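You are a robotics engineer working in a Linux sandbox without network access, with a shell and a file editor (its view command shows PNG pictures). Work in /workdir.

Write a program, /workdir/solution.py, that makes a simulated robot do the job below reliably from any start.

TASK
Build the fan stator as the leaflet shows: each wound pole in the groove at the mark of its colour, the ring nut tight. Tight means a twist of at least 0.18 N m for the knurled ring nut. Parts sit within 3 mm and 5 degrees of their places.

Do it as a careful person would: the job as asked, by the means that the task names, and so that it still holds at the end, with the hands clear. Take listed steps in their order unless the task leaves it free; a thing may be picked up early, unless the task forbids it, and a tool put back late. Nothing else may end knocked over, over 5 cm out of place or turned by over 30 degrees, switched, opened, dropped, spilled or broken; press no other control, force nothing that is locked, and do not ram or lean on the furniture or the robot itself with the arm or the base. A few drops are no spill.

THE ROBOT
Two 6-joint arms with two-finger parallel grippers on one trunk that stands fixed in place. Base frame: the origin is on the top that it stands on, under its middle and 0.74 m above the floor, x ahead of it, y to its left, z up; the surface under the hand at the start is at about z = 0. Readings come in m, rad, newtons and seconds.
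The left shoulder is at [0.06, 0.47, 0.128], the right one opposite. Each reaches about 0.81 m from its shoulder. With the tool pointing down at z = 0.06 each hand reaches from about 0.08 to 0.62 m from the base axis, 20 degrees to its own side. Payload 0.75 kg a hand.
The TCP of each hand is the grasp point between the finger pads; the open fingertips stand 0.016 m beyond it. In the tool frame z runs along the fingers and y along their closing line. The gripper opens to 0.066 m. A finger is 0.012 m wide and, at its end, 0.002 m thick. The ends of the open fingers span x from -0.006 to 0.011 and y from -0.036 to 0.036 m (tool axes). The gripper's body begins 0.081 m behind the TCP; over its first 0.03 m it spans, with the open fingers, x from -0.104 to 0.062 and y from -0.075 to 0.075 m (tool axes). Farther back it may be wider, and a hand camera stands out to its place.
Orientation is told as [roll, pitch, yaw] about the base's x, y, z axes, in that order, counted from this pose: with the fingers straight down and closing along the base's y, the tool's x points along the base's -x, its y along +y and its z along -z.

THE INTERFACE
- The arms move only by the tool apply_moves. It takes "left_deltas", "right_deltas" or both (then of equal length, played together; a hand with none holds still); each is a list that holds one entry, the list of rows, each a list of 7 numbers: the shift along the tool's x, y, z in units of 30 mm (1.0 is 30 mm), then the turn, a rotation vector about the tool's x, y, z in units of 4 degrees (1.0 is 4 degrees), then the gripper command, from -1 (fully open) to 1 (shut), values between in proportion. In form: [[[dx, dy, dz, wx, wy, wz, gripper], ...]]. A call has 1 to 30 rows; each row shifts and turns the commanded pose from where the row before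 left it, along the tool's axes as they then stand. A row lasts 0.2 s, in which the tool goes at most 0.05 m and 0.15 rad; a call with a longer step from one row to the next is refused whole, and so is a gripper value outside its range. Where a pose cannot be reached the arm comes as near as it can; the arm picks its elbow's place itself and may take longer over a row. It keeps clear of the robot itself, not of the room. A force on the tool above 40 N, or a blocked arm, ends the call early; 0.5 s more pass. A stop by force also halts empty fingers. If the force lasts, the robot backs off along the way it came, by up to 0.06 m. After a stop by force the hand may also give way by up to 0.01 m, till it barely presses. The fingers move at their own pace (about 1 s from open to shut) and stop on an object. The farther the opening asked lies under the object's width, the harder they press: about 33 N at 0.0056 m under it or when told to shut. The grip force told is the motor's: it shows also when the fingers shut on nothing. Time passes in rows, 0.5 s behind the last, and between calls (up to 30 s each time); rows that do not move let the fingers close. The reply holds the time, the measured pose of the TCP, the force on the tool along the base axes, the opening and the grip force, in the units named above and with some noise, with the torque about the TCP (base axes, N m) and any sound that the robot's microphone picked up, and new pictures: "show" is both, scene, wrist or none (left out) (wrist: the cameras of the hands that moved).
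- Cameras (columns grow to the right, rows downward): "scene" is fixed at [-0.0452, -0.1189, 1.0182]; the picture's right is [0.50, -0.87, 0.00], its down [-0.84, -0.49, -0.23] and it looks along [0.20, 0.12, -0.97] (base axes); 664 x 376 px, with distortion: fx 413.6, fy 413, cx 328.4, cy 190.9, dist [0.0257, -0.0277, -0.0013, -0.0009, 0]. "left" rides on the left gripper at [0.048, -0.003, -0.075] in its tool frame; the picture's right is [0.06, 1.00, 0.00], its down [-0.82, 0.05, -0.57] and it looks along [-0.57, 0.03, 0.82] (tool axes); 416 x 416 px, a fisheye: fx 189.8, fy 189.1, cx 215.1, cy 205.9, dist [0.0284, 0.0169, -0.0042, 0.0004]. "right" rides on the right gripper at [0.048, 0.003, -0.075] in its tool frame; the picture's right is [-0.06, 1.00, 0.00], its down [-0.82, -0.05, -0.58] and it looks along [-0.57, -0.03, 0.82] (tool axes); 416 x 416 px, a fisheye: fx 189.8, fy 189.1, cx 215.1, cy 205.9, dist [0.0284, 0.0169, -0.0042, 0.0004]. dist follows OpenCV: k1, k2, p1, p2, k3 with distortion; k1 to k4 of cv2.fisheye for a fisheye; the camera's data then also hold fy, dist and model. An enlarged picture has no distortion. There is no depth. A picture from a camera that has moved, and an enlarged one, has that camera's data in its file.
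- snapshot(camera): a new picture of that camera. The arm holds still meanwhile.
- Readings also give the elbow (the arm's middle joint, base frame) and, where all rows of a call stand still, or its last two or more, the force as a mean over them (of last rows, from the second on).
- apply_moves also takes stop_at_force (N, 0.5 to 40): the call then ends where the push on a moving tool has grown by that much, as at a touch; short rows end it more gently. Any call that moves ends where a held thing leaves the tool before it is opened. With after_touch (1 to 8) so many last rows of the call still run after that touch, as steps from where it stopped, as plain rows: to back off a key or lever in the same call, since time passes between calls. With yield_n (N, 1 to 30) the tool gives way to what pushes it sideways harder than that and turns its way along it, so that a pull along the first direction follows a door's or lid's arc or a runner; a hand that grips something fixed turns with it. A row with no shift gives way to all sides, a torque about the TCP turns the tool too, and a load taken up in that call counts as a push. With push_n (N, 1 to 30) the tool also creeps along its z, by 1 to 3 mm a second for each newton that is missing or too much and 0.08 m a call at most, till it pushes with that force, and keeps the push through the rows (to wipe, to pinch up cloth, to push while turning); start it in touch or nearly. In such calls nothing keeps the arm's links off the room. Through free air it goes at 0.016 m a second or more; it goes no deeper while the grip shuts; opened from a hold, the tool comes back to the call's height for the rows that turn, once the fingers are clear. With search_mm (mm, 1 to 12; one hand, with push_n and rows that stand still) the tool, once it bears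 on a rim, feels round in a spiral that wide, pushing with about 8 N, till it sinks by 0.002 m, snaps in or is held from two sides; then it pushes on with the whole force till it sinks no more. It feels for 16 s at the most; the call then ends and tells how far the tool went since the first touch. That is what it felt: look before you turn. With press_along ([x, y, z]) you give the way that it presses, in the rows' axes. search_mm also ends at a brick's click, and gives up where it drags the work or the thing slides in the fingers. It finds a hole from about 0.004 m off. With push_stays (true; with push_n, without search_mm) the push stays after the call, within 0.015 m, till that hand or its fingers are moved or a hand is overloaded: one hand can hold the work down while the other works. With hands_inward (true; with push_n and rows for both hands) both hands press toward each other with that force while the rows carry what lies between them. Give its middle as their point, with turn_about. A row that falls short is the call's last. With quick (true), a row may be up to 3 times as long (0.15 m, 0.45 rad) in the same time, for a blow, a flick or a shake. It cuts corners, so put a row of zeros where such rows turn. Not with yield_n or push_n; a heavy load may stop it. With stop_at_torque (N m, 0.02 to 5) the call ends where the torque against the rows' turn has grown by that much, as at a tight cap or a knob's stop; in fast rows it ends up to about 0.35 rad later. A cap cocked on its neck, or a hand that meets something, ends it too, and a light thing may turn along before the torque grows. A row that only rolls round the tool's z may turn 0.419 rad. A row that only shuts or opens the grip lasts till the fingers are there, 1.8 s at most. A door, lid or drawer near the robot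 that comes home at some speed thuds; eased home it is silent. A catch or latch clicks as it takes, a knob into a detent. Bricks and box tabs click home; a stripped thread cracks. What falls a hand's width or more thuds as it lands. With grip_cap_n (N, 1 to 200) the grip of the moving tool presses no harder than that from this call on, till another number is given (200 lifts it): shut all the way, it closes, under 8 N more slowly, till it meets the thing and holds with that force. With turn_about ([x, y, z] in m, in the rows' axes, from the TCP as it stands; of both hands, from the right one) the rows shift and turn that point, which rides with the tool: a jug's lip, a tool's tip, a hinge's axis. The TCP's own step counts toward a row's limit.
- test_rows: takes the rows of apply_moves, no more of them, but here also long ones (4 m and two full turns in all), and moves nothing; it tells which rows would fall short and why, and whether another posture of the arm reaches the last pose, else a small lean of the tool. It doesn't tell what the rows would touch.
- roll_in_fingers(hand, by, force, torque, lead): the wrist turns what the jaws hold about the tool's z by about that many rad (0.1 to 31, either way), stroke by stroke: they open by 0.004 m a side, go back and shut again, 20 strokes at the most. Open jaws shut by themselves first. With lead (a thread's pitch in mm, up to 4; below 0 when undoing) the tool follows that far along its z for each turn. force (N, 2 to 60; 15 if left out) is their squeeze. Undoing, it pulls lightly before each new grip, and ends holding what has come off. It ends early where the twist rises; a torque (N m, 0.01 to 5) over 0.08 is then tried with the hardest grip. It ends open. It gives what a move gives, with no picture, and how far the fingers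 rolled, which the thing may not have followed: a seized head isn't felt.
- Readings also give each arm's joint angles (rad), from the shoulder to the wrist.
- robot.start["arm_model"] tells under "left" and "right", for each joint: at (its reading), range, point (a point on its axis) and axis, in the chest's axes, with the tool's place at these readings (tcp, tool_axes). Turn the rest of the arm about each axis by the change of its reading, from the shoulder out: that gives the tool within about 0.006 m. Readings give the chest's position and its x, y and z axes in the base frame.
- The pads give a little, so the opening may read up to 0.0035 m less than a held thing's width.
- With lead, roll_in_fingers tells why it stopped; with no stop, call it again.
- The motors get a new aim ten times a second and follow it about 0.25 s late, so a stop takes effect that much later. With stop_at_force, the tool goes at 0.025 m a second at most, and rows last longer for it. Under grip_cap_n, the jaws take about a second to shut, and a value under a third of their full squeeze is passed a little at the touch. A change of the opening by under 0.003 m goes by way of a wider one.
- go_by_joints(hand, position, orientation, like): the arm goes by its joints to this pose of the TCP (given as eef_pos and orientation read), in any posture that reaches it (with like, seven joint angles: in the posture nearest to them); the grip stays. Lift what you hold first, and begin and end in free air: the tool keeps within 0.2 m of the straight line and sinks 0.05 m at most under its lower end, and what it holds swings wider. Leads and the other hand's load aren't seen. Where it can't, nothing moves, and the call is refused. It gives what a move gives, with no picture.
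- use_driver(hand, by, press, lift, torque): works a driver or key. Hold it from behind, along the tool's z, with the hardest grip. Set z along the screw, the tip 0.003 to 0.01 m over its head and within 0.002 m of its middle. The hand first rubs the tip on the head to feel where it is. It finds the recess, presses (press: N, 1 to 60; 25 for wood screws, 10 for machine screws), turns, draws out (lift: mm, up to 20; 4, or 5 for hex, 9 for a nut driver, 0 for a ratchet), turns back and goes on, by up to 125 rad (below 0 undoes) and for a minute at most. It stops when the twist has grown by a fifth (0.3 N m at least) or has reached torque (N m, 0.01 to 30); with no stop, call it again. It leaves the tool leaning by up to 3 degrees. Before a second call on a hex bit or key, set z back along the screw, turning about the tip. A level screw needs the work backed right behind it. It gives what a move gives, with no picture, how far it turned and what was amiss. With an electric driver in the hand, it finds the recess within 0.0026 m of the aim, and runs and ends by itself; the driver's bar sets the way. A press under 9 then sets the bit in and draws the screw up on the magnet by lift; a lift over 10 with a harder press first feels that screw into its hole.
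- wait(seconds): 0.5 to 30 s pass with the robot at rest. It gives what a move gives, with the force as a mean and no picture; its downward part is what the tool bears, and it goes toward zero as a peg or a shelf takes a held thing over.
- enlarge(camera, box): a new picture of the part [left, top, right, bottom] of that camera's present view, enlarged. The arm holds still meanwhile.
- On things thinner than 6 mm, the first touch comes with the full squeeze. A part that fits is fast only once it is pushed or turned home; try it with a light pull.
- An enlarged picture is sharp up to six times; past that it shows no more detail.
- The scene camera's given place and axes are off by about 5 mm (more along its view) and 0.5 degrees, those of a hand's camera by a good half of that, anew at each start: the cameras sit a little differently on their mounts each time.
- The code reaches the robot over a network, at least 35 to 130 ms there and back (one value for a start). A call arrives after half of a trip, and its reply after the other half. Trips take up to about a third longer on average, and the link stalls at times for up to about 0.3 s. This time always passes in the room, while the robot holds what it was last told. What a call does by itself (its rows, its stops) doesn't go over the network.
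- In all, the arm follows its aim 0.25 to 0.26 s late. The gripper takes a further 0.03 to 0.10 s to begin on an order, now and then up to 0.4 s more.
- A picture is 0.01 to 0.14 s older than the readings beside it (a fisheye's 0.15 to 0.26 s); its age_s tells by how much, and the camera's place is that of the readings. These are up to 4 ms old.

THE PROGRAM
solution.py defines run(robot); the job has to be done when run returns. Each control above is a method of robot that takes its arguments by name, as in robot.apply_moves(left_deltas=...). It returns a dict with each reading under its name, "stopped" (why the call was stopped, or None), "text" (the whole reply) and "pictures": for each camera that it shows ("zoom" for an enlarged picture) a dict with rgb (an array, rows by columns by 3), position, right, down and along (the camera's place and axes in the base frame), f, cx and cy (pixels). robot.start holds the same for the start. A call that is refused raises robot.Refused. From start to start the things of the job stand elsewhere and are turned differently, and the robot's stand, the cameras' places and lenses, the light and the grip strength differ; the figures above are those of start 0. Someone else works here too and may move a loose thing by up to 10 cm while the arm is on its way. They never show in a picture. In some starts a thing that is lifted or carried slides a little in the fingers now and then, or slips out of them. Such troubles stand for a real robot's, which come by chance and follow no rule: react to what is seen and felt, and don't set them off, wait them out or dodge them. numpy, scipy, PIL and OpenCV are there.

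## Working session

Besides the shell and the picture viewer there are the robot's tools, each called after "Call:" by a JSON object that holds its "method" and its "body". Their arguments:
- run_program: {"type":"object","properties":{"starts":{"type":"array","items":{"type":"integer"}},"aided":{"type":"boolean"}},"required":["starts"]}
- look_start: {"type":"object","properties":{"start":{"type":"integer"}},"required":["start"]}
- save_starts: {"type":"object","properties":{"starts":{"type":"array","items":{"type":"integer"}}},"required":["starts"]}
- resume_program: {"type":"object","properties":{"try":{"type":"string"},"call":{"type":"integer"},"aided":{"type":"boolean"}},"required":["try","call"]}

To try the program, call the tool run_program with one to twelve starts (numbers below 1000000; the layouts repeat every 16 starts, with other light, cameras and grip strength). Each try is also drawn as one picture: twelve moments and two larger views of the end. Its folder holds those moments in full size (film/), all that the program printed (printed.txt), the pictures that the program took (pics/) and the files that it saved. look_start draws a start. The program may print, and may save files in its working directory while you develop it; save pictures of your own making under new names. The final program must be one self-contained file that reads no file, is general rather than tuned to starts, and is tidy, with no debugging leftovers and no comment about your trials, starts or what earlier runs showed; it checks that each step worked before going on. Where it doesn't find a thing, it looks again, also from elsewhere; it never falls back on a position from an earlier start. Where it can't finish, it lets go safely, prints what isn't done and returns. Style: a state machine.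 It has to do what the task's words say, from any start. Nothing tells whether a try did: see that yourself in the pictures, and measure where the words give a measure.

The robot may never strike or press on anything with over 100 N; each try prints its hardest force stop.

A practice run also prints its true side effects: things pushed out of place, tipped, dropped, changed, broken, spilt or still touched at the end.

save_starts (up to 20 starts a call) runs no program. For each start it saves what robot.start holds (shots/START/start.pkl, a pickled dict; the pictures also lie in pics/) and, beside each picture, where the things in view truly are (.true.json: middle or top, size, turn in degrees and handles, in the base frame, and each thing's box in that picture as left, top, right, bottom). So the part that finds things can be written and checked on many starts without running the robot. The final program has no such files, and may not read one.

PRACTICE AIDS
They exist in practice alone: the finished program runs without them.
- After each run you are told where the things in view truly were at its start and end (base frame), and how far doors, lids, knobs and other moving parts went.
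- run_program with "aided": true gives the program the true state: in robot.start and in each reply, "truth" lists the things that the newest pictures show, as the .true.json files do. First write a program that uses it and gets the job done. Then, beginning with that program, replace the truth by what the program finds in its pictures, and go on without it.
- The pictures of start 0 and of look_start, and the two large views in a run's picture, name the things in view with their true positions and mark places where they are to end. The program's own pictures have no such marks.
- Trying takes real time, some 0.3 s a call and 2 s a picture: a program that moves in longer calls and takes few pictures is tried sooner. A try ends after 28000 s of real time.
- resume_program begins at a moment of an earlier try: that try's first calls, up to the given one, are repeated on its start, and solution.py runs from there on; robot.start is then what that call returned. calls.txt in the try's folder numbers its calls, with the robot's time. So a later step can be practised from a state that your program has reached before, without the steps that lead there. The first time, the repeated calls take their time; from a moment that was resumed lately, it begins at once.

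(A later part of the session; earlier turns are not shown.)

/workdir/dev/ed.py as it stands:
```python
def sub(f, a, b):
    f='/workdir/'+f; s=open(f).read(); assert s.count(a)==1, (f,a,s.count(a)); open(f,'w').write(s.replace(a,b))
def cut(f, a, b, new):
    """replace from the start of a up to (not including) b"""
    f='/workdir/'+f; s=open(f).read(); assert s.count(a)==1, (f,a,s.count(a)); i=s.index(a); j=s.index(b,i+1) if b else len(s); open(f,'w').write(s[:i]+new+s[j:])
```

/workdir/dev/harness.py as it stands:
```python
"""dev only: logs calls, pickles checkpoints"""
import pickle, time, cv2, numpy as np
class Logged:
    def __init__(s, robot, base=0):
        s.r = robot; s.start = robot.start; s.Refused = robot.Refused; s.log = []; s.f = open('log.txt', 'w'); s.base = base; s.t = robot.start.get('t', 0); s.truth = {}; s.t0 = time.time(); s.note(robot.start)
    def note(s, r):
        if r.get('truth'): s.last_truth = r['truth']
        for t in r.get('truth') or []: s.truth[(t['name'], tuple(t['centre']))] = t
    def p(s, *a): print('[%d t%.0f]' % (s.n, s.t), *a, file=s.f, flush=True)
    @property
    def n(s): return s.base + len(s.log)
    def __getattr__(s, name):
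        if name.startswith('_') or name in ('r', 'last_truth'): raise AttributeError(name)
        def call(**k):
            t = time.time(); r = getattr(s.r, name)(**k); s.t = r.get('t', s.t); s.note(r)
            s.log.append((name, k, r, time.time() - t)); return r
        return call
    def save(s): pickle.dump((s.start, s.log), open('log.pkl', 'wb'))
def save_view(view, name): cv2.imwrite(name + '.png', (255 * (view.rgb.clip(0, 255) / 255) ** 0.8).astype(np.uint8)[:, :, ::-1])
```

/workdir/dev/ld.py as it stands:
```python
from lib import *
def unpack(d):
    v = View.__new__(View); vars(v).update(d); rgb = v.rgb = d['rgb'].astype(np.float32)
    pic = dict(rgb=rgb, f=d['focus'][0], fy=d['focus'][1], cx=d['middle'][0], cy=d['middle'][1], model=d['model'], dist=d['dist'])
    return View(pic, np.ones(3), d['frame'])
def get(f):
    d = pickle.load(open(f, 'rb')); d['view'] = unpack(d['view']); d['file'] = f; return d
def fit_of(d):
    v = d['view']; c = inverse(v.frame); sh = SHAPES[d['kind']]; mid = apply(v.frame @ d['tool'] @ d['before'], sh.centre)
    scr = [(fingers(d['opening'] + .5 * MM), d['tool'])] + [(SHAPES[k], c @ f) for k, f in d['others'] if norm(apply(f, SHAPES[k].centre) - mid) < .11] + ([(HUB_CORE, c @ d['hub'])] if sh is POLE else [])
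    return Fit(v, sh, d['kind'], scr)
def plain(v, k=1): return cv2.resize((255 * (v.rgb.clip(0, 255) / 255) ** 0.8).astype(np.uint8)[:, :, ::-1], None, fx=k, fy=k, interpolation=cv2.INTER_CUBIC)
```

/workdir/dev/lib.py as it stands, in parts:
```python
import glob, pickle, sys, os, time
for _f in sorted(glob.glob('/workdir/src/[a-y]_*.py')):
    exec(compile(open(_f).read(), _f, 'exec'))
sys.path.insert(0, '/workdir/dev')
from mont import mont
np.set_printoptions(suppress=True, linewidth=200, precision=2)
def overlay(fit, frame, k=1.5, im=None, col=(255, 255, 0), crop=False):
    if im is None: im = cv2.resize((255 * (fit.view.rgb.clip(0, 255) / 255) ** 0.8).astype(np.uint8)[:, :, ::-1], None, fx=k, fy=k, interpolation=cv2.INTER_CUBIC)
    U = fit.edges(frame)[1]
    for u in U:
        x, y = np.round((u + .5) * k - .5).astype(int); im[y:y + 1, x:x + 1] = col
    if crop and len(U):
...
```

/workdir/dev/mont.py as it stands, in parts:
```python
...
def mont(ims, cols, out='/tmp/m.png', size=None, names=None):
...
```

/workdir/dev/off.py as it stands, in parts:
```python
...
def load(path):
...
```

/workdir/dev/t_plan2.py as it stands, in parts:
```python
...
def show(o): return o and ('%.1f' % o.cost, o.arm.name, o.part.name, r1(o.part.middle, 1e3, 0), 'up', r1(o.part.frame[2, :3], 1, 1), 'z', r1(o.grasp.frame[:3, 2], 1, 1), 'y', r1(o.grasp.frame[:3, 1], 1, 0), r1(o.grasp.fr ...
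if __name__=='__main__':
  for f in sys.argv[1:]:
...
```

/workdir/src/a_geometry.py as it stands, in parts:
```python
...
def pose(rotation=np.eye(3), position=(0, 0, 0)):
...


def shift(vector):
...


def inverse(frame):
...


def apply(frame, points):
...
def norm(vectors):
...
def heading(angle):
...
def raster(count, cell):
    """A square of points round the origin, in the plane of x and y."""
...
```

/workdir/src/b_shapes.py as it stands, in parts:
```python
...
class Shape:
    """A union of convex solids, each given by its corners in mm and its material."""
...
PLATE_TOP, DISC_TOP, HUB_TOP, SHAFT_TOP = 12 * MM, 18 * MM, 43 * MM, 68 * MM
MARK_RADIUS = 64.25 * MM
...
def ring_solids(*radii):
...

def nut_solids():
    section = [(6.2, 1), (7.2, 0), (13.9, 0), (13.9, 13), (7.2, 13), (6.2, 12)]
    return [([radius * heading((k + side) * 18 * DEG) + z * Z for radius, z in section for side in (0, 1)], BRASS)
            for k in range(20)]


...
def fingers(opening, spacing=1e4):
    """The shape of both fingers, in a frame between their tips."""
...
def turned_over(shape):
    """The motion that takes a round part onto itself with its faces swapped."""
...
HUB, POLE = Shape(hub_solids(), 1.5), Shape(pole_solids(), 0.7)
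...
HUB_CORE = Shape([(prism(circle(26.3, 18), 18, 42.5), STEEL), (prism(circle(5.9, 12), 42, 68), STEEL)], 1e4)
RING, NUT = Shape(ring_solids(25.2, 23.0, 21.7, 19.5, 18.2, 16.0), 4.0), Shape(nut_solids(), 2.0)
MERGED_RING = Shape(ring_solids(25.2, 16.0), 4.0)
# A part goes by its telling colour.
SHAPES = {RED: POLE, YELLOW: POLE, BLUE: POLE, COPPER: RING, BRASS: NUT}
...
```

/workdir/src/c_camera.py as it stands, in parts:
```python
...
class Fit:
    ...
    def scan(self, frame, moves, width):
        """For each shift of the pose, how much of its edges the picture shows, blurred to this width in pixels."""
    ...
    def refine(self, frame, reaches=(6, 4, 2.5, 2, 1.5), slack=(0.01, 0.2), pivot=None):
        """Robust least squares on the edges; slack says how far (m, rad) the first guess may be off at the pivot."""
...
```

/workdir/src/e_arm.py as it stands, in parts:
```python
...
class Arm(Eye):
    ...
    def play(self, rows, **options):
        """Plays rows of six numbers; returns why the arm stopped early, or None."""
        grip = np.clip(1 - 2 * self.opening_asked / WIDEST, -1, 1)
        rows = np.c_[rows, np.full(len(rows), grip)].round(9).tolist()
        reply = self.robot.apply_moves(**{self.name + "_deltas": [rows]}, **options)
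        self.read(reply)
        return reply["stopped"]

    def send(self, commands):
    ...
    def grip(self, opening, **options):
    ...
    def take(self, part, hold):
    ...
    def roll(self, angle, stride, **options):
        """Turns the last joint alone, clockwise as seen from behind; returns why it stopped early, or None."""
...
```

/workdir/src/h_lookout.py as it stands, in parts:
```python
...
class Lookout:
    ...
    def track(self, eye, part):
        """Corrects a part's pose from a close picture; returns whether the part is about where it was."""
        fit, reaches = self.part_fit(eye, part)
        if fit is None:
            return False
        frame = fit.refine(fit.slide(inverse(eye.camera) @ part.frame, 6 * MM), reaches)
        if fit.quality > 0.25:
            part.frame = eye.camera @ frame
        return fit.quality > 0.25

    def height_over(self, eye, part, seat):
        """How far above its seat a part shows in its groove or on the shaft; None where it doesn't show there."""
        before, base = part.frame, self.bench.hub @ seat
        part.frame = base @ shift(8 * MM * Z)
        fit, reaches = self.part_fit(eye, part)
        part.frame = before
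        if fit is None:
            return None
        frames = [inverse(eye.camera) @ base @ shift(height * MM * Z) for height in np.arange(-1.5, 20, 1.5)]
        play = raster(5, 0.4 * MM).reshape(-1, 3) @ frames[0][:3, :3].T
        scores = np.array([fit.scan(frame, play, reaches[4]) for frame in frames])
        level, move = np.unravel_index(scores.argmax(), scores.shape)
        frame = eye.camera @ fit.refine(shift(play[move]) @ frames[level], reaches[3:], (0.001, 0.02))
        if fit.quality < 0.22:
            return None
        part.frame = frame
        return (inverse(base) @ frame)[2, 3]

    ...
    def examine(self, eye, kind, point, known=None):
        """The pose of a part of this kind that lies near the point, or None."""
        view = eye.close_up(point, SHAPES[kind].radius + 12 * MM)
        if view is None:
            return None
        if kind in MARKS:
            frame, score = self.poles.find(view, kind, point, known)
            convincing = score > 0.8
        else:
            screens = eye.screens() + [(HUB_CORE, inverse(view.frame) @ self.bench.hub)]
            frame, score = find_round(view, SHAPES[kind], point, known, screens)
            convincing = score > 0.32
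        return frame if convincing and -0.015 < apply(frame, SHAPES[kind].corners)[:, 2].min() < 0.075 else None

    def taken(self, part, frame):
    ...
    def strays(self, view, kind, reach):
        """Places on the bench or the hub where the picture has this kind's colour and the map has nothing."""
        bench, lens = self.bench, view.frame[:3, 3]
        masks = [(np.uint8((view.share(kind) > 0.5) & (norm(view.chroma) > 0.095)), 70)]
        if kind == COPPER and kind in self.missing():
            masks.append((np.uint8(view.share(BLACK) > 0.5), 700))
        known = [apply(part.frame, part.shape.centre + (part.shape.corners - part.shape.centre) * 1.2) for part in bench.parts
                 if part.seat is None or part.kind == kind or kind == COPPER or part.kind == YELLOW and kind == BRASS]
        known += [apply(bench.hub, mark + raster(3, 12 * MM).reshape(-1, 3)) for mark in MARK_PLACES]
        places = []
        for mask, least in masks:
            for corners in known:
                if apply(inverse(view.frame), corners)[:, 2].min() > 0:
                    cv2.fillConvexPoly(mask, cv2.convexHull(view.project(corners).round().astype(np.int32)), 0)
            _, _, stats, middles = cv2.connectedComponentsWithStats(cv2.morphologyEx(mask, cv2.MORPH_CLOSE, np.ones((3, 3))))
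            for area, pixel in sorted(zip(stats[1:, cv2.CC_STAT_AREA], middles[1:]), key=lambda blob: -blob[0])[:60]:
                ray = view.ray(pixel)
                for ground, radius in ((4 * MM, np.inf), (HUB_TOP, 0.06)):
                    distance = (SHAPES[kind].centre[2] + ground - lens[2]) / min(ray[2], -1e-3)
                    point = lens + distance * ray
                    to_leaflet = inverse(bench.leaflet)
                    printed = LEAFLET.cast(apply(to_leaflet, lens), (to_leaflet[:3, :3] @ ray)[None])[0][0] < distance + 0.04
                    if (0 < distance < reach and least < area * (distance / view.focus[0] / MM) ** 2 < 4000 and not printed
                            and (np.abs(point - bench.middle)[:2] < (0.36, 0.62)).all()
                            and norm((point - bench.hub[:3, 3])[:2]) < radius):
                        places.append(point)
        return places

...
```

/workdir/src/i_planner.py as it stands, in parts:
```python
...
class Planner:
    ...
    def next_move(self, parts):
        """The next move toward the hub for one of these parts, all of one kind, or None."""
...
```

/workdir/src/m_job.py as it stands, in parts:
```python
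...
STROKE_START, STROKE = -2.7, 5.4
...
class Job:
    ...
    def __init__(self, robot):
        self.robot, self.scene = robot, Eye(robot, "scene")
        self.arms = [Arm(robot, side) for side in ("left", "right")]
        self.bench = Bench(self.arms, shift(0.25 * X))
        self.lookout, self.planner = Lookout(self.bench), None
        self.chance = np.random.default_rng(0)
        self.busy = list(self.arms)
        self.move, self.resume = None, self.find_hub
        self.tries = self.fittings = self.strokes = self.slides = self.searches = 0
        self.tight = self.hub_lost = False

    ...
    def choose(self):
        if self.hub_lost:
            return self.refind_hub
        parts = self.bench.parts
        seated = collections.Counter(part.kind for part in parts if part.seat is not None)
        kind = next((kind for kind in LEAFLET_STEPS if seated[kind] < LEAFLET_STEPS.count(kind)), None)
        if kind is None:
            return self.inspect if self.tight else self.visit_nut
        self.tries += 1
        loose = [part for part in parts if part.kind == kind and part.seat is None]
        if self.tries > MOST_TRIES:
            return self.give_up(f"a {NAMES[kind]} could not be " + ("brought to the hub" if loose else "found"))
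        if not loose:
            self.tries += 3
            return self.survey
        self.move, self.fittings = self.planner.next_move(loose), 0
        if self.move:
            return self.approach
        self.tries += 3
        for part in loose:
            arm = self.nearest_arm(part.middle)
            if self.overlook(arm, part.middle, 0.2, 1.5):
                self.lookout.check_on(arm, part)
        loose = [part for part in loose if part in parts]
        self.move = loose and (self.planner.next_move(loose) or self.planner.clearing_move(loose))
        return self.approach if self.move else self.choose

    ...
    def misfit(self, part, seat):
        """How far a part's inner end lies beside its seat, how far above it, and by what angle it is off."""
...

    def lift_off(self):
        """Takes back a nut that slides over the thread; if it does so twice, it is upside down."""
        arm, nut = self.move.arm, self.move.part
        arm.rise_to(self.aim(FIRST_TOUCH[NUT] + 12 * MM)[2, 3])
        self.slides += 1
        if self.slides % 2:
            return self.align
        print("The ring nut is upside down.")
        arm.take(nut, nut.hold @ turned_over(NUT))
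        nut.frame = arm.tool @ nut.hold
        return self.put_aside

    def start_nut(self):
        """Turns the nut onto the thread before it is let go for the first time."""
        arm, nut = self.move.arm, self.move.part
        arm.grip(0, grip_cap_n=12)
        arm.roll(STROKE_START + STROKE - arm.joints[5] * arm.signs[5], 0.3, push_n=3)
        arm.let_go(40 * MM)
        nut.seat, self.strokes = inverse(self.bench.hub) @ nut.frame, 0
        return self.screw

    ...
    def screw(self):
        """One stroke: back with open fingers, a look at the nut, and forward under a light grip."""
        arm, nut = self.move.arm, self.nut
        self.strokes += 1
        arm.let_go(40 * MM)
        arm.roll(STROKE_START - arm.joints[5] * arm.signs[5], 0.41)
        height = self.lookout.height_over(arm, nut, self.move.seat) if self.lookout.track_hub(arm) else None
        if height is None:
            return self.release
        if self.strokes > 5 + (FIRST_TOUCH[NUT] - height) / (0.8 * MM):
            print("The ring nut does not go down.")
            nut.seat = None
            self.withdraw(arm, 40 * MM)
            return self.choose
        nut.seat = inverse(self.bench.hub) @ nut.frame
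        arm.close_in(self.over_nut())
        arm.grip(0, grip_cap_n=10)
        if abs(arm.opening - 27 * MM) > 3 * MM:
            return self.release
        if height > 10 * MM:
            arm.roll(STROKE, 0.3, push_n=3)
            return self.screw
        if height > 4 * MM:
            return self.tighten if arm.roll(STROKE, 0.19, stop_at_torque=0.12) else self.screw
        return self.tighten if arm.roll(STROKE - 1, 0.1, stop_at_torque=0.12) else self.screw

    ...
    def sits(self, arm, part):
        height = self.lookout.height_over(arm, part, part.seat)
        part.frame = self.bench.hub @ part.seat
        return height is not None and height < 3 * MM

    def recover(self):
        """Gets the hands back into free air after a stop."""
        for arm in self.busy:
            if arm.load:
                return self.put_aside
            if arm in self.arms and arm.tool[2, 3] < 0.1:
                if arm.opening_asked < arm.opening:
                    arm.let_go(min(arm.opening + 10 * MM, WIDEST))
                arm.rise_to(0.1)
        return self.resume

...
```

```bash
cd /workdir/dev && cat > t_nut.py <<'E'
from ld import *
D=[get(f) for f in sorted(glob.glob('/workdir/runs/02[79]_start*/ho*.pkl')) if pickle.load(open(f,'rb'))['kind']==BRASS]
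print(len(D))
def face(ro,ri):
    return Shape([([r*heading((k+s)*18*DEG)+z*Z for r in (ri,ro) for z in (12.95,13) for s in (0,1)],BRASS) for k in range(20)],2.0)
def run(sh,show=False):
    E=[];ims=[]
    for d in D:
        v=d['view']; c=inverse(v.frame); base=d['hub']@d['seat']; base=pose(d['hub'][:3,:3],apply(d['hub'],NUT_SEAT*Z))
        T=[t for t in d['truth'] if 'nut' in t['name']]
        if not T: continue
        true=(T[0]['centre'][2]-.0595)*1e3
        fit=Fit(v,sh,BRASS,[(fingers(d['opening']+.5*MM),d['tool'])]); dist=norm(base[:3,3]-v.frame[:3,3]); scale=v.focus[0]/dist*MM; reaches=np.maximum(np.array([2,1.5,1.1,.8,.55,.4,.35])*scale,1.5)
        frames=[c@base@shift(h*MM*Z) for h in np.arange(-1.5,20,1.5)]; play=raster(5,.4*MM).reshape(-1,3)@frames[0][:3,:3].T
        sc=np.array([fit.scan(f,play,reaches[4]) for f in frames]); l,m=np.unravel_index(sc.argmax(),sc.shape)
        fr=fit.refine(shift(play[m])@frames[l],reaches[3:],(.001,.02)); h=(inverse(base)@v.frame@fr)[2,3]*1e3
        E.append((h-true,fit.quality,dist,true))
        if show and abs(h-true)>2: im=overlay(fit,fr,1,col=(0,0,255)); cv2.putText(im,'%s %.1f %.1f'%(d['file'][18:-4],h,true),(4,14),0,.5,(255,0,255)); ims.append(im)
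    if ims: mont(ims[:8],4,size=416)
    return np.array(E)
if __name__=='__main__':
  for name,sh in [('old',NUT)]+[((ro,ri),face(ro,ri)) for ro in (13.0,13.3,13.6,13.9) for ri in (6.2,7.2)]:
    E=run(sh); n=E[:,2]<.13; print(name,n.sum(),'near',np.percentile(E[n,0],[0,10,50,90,100]),'far',np.percentile(E[~n,0],[0,50,100]),'q',np.percentile(E[:,1],[0,10,50]))
E
python t_nut.py
```

```text
32
old 22 near [-4.56 -2.1  -1.01 -0.18  0.63] far [-9.04 -1.44  2.99] q [0.08 0.14 0.41]
(13.0, 6.2) 22 near [-4.24  0.37  1.41  3.01 13.06] far [-7.59  3.77 12.14] q [0.08 0.15 0.39]
(13.0, 7.2) 22 near [-8.94 -0.13  1.39 14.26 17.65] far [-0.01  5.88 12.08] q [0.08 0.16 0.26]
(13.3, 6.2) 22 near [-5.93 -0.22  1.21  1.59  1.96] far [-9.    2.76 11.94] q [0.12 0.22 0.49]
(13.3, 7.2) 22 near [-8.94 -0.13  1.13  1.59  1.87] far [-1.5   4.92 11.97] q [0.14 0.18 0.4 ]
(13.6, 6.2) 22 near [-7.56 -1.65 -0.36  0.92  1.12] far [-7.48  1.23 12.01] q [0.13 0.2  0.51]
(13.6, 7.2) 22 near [-1.63 -0.69 -0.33  0.41 11.95] far [-1.53  1.05 11.99] q [0.09 0.14 0.56]
(13.9, 6.2) 22 near [-9.06 -2.22 -1.27  0.86  3.09] far [-7.66 -1.31  6.77] q [0.09 0.22 0.5 ]
(13.9, 7.2) 22 near [-5.93 -2.1  -1.92 -0.11  1.4 ] far [-1.99 -0.21 12.12] q [0.12 0.17 0.54]
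```

```bash
cd /workdir/dev && python - <<'E'
from t_nut import *
for ro,ri in ((13.5,7.1),(13.5,7.4),(13.5,6.9)):
    E=run(face(ro,ri),(ro,ri)==(13.5,7.1)); print(ro,ri); print(E[:,0].round(1)); print(E[:,1].round(2))
print(E[:,2].round(2),E[:,3].round())
E
```

```text
32
13.5 7.1
[ 0.4  0.5  0.7  0.5  0.4  1.2  0.1 -1.3  2.   2.   0.1  0.7 -0.1  0.5 -0.1 -0.  -0.2  1.3  0.6 -0.2 -0.1  0.9 -0.2 -0.  -1.1 -9.  -0.  11.9  1.5 12.   8.9 12. ]
[0.66 0.65 0.71 0.57 0.76 0.73 0.63 0.8  0.67 0.64 0.8  0.53 0.53 0.68 0.61 0.53 0.6  0.35 0.53 0.49 0.62 0.51 0.71 0.66 0.41 0.2  0.14 0.13 0.12 0.18 0.13 0.07]
13.5 7.4
[-0.2  0.5 -0.3  0.4  0.   0.4 -0.  -1.9 -1.   2.1  0.3  0.8 -0.3  0.6 -0.2  0.  -0.1 -0.   0.9 -0.1  0.  -1.8 -0.2  0.  -1.8 11.9 -3.  11.8  3.  12.   9.   9. ]
[0.36 0.44 0.46 0.39 0.53 0.38 0.45 0.45 0.23 0.28 0.49 0.39 0.3  0.48 0.43 0.43 0.47 0.26 0.39 0.4  0.42 0.4  0.46 0.46 0.37 0.13 0.2  0.18 0.18 0.13 0.1  0.18]
13.5 6.9
[ 0.7  0.8  0.2  0.6  0.1  1.6  0.1 -1.6  5.2  5.1  1.5  1.   0.   0.8 -0.   0.1 -1.3  0.1  1.1 -0.   0.1  0.9  1.   0.  -1.3 11.9  1.5 10.6  1.4 10.6 10.5 11.9]
[0.61 0.47 0.54 0.46 0.61 0.54 0.47 0.61 0.64 0.58 0.56 0.5  0.52 0.64 0.6  0.56 0.37 0.33 0.55 0.39 0.54 0.5  0.65 0.57 0.41 0.14 0.21 0.16 0.2  0.13 0.14 0.17]
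[0.11 0.12 0.11 0.1  0.11 0.11 0.11 0.12 0.16 0.16 0.16 0.11 0.11 0.1  0.11 0.11 0.1  0.12 0.11 0.11 0.1  0.16 0.15 0.11 0.11 0.13 0.19 0.15 0.12 0.17 0.17 0.17] [10.  8.  7.  5.  4.  2.  1.  1. -1. -1. -1.  1.  1.  1.  1.  1.  1.  2.  1.  1.  1.  1.  1.  1.  1.  8.  8.  8.  8.  8.  8.  8.]
```

View /tmp/m.png

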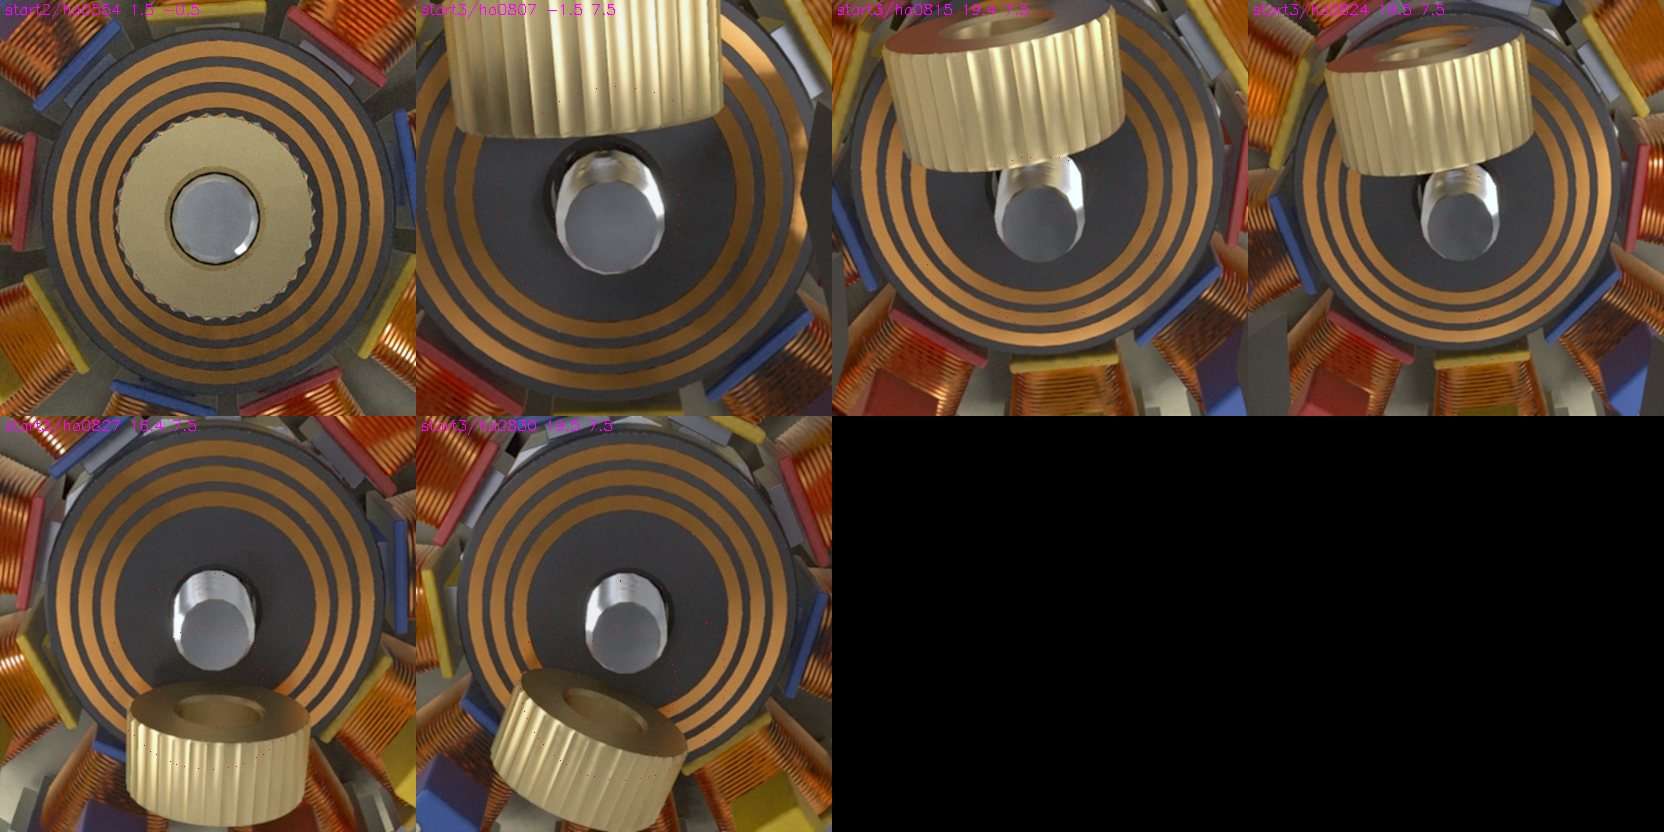

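```bash
cd /workdir/dev && cat > /tmp/e.py <<'E'
import sys; sys.path.insert(0,'/workdir/dev')
from ed import *
sub('src/b_shapes.py','''def nut_solids():
    section = [(6.2, 1), (7.2, 0), (13.9, 0), (13.9, 13), (7.2, 13), (6.2, 12)]
''','''def nut_solids(*section):
''')
sub('src/b_shapes.py','''RING, NUT = Shape(ring_solids(25.2, 23.0, 21.7, 19.5, 18.2, 16.0), 4.0), Shape(nut_solids(), 2.0)
MERGED_RING = Shape(ring_solids(25.2, 16.0), 4.0)
''','''RING, MERGED_RING = Shape(ring_solids(25.2, 23.0, 21.7, 19.5, 18.2, 16.0), 4.0), Shape(ring_solids(25.2, 16.0), 4.0)
NUT = Shape(nut_solids((6.2, 1), (7.1, 0), (13.55, 0), (13.55, 13), (7.1, 13), (6.2, 12)), 2.0)
NUT_FACE = Shape(nut_solids((7.1, 12.95), (13.5, 12.95), (13.5, 13), (7.1, 13)), 2.0)
''')
sub('src/h_lookout.py','''        if fit is None:
            return None
        frames = [inverse''','''        if fit is None:
            return None
        if part.shape is NUT:
            fit.shape = NUT_FACE
        frames = [inverse''')
sub('src/h_lookout.py','''        if fit.quality < 0.22:
''','''        if fit.quality < (0.28 if part.shape is NUT else 0.22):
''')
sub('src/h_lookout.py','''        return frame if convincing and -0.015 < apply(frame, SHAPES[kind].corners)[:, 2].min() < 0.075 else None
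''','''        if not convincing:
            return None
        corners = apply(frame, SHAPES[kind].corners)
        ground = DISC_TOP * (norm((corners - self.bench.hub[:3, 3])[:, :2]) < MARK_RADIUS)
        return frame if -0.015 < (corners[:, 2] - ground).min() < 0.07 else None
''')
sub('src/h_lookout.py','''((4 * MM, np.inf), (HUB_TOP, 0.06))''','''((4 * MM, np.inf), (HUB_TOP, 0.06), (HUB_TOP + 17 * MM, 0.035))''')
sub('src/e_arm.py','''        return reply["stopped"]
''','''        return reply["stopped"] or ("out of reach" if "out of reach" in reply["text"] else None)
''')
sub('src/m_job.py','''        self.tries = self.fittings = self.strokes = self.slides = self.searches = 0''','''        self.tries = self.fittings = self.strokes = self.searches = 0''')
cut('src/m_job.py','    def lift_off(self):','    def start_nut(self):','''    def lift_off(self):
        """Takes back a nut that has slid down over the thread without catching: it is upside down."""
        arm, nut = self.move.arm, self.nut
        print("The ring nut is upside down.")
        arm.grip(0, grip_cap_n=200)
        nut.frame = nut.frame @ turned_over(NUT)
        arm.take(nut, inverse(arm.tool) @ nut.frame)
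        return self.put_aside

''')
sub('src/m_job.py','''        nut.seat, self.strokes = inverse(self.bench.hub) @ nut.frame, 0
''','''        nut.seat = inverse(self.bench.hub) @ nut.frame
''')
sub('src/m_job.py','''        self.move, self.fittings = self.planner.next_move(loose), 0
''','''        self.move, self.fittings, self.strokes = self.planner.next_move(loose), 0, 0
''')
sub('src/m_job.py','''        if height > 10 * MM:
            arm.roll(STROKE, 0.3, push_n=3)
            return self.screw
        if height > 4 * MM:
''','''        if height < 8.5 * MM - self.strokes * 2 * MM:
            return self.lift_off
        if height > 10 * MM:
            arm.roll(STROKE, 0.3, push_n=3)
            return self.screw
        if height > 3 * MM:
''')
sub('src/m_job.py','''        height = self.lookout.height_over(arm, part, part.seat)
        part.frame = self.bench.hub @ part.seat
        return height is not None and height < 3 * MM
''','''        if part.shape is POLE:
            height = self.misfit(part, part.seat)[1] if self.lookout.track(arm, part) else None
        else:
            height = self.lookout.height_over(arm, part, part.seat)
        part.frame = self.bench.hub @ part.seat
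        return height is not None and height < 4 * MM
''')
sub('src/m_job.py','''        """Gets the hands back into free air after a stop."""
''','''        """Notes what was being tried, and gets the hands back into free air after a stop."""
        if self.move:
            _, arm, part, grasp, stand, _ = self.move
            self.planner.failed.append((arm, (stand if arm.load and stand is not None else part.frame) @ grasp.frame))
''')
E
python /tmp/e.py; python t_ex.py '02[79]_start*' round | tail -22
```

```text
start1/ex120.pkl ring nut real True score 0.15 [-0.  0.  0.] tilt 0 0 dist 0.20
start1/ex130.pkl ring nut real True score 0.22 [-1. -0.  0.] tilt 0 0 dist 0.20
start6/ex573.pkl ring nut real True score 0.54 [7. 2. 5.] tilt 8 180 dist 0.15
start6/ex709.pkl ring nut real True score 0.49 [3. 2. 6.] tilt 16 180 dist 0.16
start6/ex739.pkl ring nut real True score 0.08 [ 38. -12.  -5.] tilt 9 180 dist 0.16
start6/ex779.pkl ring nut real False score 0.32 [ -1.  83. -48.] tilt 88 180 dist 0.37
start8/ex065.pkl ring nut real False score 0.40 [177. 412.  -3.] tilt 89 0 dist 0.31
start3/ex831.pkl ring nut real True score 0.03 [ 3. 17.  2.] tilt 41 90 dist 0.16
start3/ex837.pkl ring nut real False score 0.38 [  4. -41. -52.] tilt 88 90 dist 0.20
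start3/ex841.pkl ring nut real False score 0.40 [  9. -17. -67.] tilt 82 90 dist 0.20
start3/ex845.pkl ring nut real True score 0.24 [ -0.  -4. -21.] tilt 0 90 dist 0.16
124 good [0.15 0.37 0.62] bad [0.32 0.38 0.4  0.4  0.49 0.54] cpu 0.9359770089112915/workdir/dev/t_ex.py:11: RuntimeWarning: invalid value encountered in arccos
  e = (apply(fr, SHAPES[kind].centre) - T['centre']) * 1e3 if T else np.zeros(3); tilt = np.degrees(np.arccos(fr[2, 2])); dt = tilt - (180 - T['tilt'] if kind == BRASS and T['tilt'] > 90 else T['tilt']) if T else 0
```

```bash
cd /workdir && wc -l src/* && ls dev && cat dev/stub.py dev/drive.py
```

```text
    86 src/a_geometry.py
   173 src/b_shapes.py
   233 src/c_camera.py
   172 src/d_finders.py
   245 src/e_arm.py
    32 src/f_calibration.py
   225 src/g_bench.py
   236 src/h_lookout.py
   236 src/i_planner.py
   549 src/m_job.py
  2187 total
__pycache__
an1.py
ba.py
base.py
build.py
cal1.py
cal2.py
col1.py
col2.py
data1.py
drawlay.py
drive.py
ed.py
fit.py
fithub.py
fithub2.py
fitpole.py
harness.py
k1.py
k2.py
k3.py
layouts.py
ld.py
lib.py
m1.py
mont.py
off.py
plot.py
show.py
state_x1.pkl
stub.py
t1.py
t_ex.py
t_load.py
t_mast.py
t_nut.py
t_pins.py
t_plan.py
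t_plan2.py
t_pole.py
t_round.py
t_self.py
t_valley.py
t_why.py
v_ex.py
walls.py
x1.py
x10.py
x2.py
x3.py
x4.py
x5.py
x6.py
x7.py
x8.py
x9.py
import sys; sys.path.insert(0, '/workdir/dev')
import drive
drive.DATA = True
def run(robot): drive.run(robot)
"""dev only: runs the Job with logging and checkpoints"""
import lib, traceback, builtins, functools
from lib import *
from harness import *
R = None
class V(str):
    __repr__ = str.__str__
def r1(v, k=1e3, n=1): return V('[' + ' '.join('%.*f' % (n, x) for x in np.ravel(v) * k) + ']')
def wrap(cls, name, after):
    f = getattr(cls, name)
    @functools.wraps(f)
    def g(*a, **k):
        t = time.process_time(); out = f(*a, **k)
        try: after(out, time.process_time() - t, *a, **k)
        except Exception: R.p('logerr', traceback.format_exc())
        return out
    setattr(cls, name, g)
LAST = {}; DATA = False; LIMIT = 900
def near_truth(p, kind):
    key = {RED: 'red w', YELLOW: 'yellow w', BLUE: 'blue w', COPPER: 'conn', BRASS: 'nut'}[kind]
    T = [t for t in getattr(R, 'last_truth', []) if key in t['name']]
    if not T: return ''
    t = min(T, key=lambda t: norm(p - t['centre'])); return 'true-err %s tilt %s' % (r1(p - t['centre'], 1e3, 0), t['tilt'])
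def pack(v): return {k: (x.astype(np.float16) if k == 'rgb' else x) for k, x in vars(v).items() if k not in ('chroma', 'light', 'tint', 'picture')}
def pic(name, im): cv2.imwrite('z%03d_%s.jpg' % (R.n, name), im, [1, 90])
def hooks():
    wrap(Fit, 'refine', lambda o, t, s, *a, **k: (LAST.update(fit=s, frame=o), LAST.setdefault('qs', []).append(s.quality)))
    wrap(Eye, 'close_up', lambda o, t, *a, **k: LAST.update(view=o))
    wrap(PoleFinder, 'find', lambda o, t, *a, **k: LAST.update(score=o[1], found=o[0]))
    fr = lib.find_round
    def find_round(*a, **k):
        o = fr(*a, **k); LAST.update(score=o[1], found=o[0]); return o
    lib.find_round = find_round
    def ex(o, t, s, eye, kind, point, known=None):
        v = LAST['view']
        if v is None: return R.p('  examine no view', NAMES[kind], r1(point, 1e3, 0))
        f = LAST['found']; c = point if f is None else apply(f, SHAPES[kind].centre)
        R.p('  examine', eye.name, NAMES[kind], 'OK' if o is not None else 'no', '%.2f' % LAST['score'], r1(c, 1e3, 0), '' if f is None else ('up', r1(f[2, :3], 1, 2), 'low', r1(apply(f, SHAPES[kind].corners)[:, 2].min())), near_truth(c, kind), 'cpu %.1f' % t)
        if DATA: pickle.dump((pack(v), kind, point, R.last_truth, eye.screens() and (eye.opening, eye.screens()[0][1]), s.bench.hub), open('ex%03d.pkl' % R.n, 'wb'))
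        if f is not None: pic('ex', overlay(Fit(v, SHAPES[kind], kind), inverse(v.frame) @ f, 1))
    wrap(Lookout, 'examine', ex)
    def tr(o, t, s, eye, part):
        F = LAST['fit']; R.p('  track', NAMES[part.kind], o, '%.2f' % F.quality, r1(part.middle), 'up', r1(part.frame[2, :3], 1, 2), near_truth(part.middle, part.kind)); pic('tr', overlay(F, LAST['frame'], 1))
    wrap(Lookout, 'track', tr)
    def ho(o, t, s, eye, part, seat):
        F = LAST['fit']; R.p('  height', NAMES[part.kind], o and round(o * 1e3, 1), '%.2f' % F.quality, near_truth(part.middle, part.kind)); pic('ho', overlay(F, LAST['frame'], 1))
        if DATA and LAST['view']: pickle.dump(dict(view=pack(LAST['view']), kind=part.kind, seat=seat, tool=inverse(eye.camera) @ eye.tool, opening=eye.opening, hub=s.bench.hub, others=[(p.kind, p.frame) for p in s.bench.parts if p is not part], truth=getattr(R, 'last_truth', None), state=LAST['state']), open('ho%04d.pkl' % R.n, 'wb'))
    wrap(Lookout, 'height_over', ho)
    tl = Lookout.track_load
    def track_load(s, arm, doubt, guided=None):
        part = arm.load; before = part.hold.copy(); LAST['qs'] = []; t = time.process_time(); o = tl(s, arm, doubt, guided); F = LAST['fit']; h = inverse(part.hold); t = time.process_time() - t
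        R.p('  load', NAMES[part.kind], o, r1(LAST['qs'], 1, 2), r1(part.middle), 'up', r1(part.frame[2, :3], 1, 2), near_truth(part.middle, part.kind), 'hold', r1(h[:3, 3]), r1(h[:3, 2], 1, 2), 'cpu %.1f' % t if t > 1 else '')
        pic('ld', overlay(F, inverse(arm.camera) @ part.frame, 1))
        if DATA: pickle.dump(dict(view=pack(F.view), kind=part.kind, before=before, after=part.hold, tool=inverse(arm.camera) @ arm.tool, opening=arm.opening, hub=s.bench.hub, others=[(p.kind, p.frame) for p in s.bench.parts if p is not part], truth=getattr(R, 'last_truth', None), state=LAST['state'], doubt=doubt), open('ld%04d.pkl' % R.n, 'wb'))
        return o
    Lookout.track_load = track_load
    def th(o, t, s, eye):
        F = LAST['fit']; R.p('  track hub', o, '%.2f' % F.quality, r1(s.bench.hub[:3, 3])); pic('hub', overlay(F, LAST['frame'], 1, col=(255, 0, 255)))
    wrap(Lookout, 'track_hub', th)
    wrap(Lookout, 'sight_hub', lambda o, t, s, eye: R.p('  sight hub', eye.name, o is not None and r1((eye.camera @ o)[:3, 3]), '%.2f' % LAST['fit'].quality if 'fit' in LAST else ''))
    wrap(Arm, 'find_fingertips', lambda o, t, s: R.p('  tips', s.name, o, r1(s.tips), '%.2f' % LAST['fit'].quality))
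    def nm(o, t, s, parts):
        R.p('  PLAN', o and ('%.1f' % o.cost, o.arm.name, o.part.name, r1(o.part.middle, 1e3, 0), 'up', r1(o.part.frame[2, :3], 1, 1), 'z', r1(o.grasp.frame[:3, 2], 1, 1), 'y', r1(o.grasp.frame[:3, 1], 1, 0), r1(o.grasp.frame[:3, 3], 1e3, 0), 'op %.0f' % (o.grasp.opening * 1e3), 'seat' if o.stand is None else ('stand', r1(apply(o.stand, o.part.shape.centre), 1e3, 0), r1(o.stand[2, :3], 1, 1))), 'cpu %.1f' % t)
    wrap(Planner, 'next_move', nm); wrap(Planner, 'clearing_move', nm)
    wrap(Job, 'misfit', lambda o, t, s, part, seat: R.p('  MISFIT %.1f %.1f %.1f' % (o[0] * 1e3, o[1] * 1e3, o[2] / DEG), r1(apply(inverse(s.bench.hub @ seat) @ part.frame, DOVETAIL * (part.shape is POLE))[:2] - DOVETAIL[:2] * (part.shape is POLE)), r1(turn_vector((inverse(s.bench.hub @ seat) @ part.frame)[:3, :3]), 1 / DEG)))
    wrap(Arm, 'close_in', lambda o, t, s, goal: R.p('  close_in err', r1((inverse(goal) @ s.tool)[:3, 3]), r1(turn_vector((inverse(goal) @ s.tool)[:3, :3]), 1 / DEG)))
    wrap(Bench, 'outline_flats', lambda o, t, s: R.p('  fixtures', [(r1(f[:2, 3], 1e3, 0), round(np.arctan2(f[1, 0], f[0, 0]) / DEG)) for f in [s.leaflet, s.hub @ s.plate] + s.boards], 'cpu %.1f' % t))
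    wrap(Bench, 'route', lambda o, t, s, arm, goal, margin=0: (o is None or len(o) > 1 or t > .5) and R.p('  route', arm.name, o and len(o), 'cpu %.1f' % t))
    def fo(o, t, s, path, stride=.045, free=True):
        R.motion.append(('follow', s.name, s.joints, s.reading - s.command, s.joints - np.array(path)[-1], s.bias.copy(), stride, free))
    wrap(Arm, 'follow', fo)
    def la(o, t, s, goal, tolerance=0):
        e = s.tool[:3, 3] - goal[:3, 3]
        if norm(e) > .002: R.p('  land err', r1(e), 'bias', r1(s.bias, 1e3, 0))
    wrap(Arm, 'land', la)
    def pl(o, t, s, rows, **k):
        txt = R.log[-1][2]['text']; x = [l for l in txt.split('\n') if not l.startswith(('t:', 'left_', 'right_', 'chest', 'left joints', 'right joints'))]
        if x or k: R.p('  play', s.name, {a: b for a, b in k.items() if a != 'press_along'}, x, 'tool', r1(s.tool[:3, 3]), 'op', s.opening, 'T', s.torque[2])
    wrap(Arm, 'play', pl)
def dump(job, state, name):
    eyes = job.bench.arms + [job.scene]; poles = job.lookout.poles
    for e in eyes + [job]: e.robot = None
    job.lookout.poles = None
    pickle.dump((R.n, job, state and state.__name__), open(name, 'wb'))
    for e in eyes + [job]: e.robot = R
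    job.lookout.poles = poles
def run(robot, resume=None, stop=None):
    global R
    R = Logged(robot); R.motion = []; hooks(); lib.print = lambda *a: (R.p('PRINT', *a), builtins.print(*a))
    try:
        if resume:
            R.base, job, name = pickle.load(open(resume, 'rb')); job.lookout.poles = PoleFinder(); job.planner.grasps = all_grasps(); state = getattr(job, name) if name else job.choose
            for e in job.bench.arms + [job.scene, job]: e.robot = R
        else:
            job = Job(R); state = job.find_hub
        while state:
            LAST['state'] = state.__name__; R.p('STATE', state.__name__, 'real %.0f' % (time.time() - R.t0))
            if state.__name__ in ('choose', 'screw'): dump(job, state, 'ck%04d.pkl' % R.n)
            if stop and stop(job, state): break
            state = job.step(state) if hasattr(job, 'step') else state()
            if R.n - R.base > LIMIT: R.p('LIMIT'); break
        dump(job, state, 'end.pkl'); R.p('END real %.0f' % (time.time() - R.t0))
    except Exception:
        R.p(traceback.format_exc()); raise
    finally:
        pickle.dump(R.motion, open('motion.pkl', 'wb'))
```

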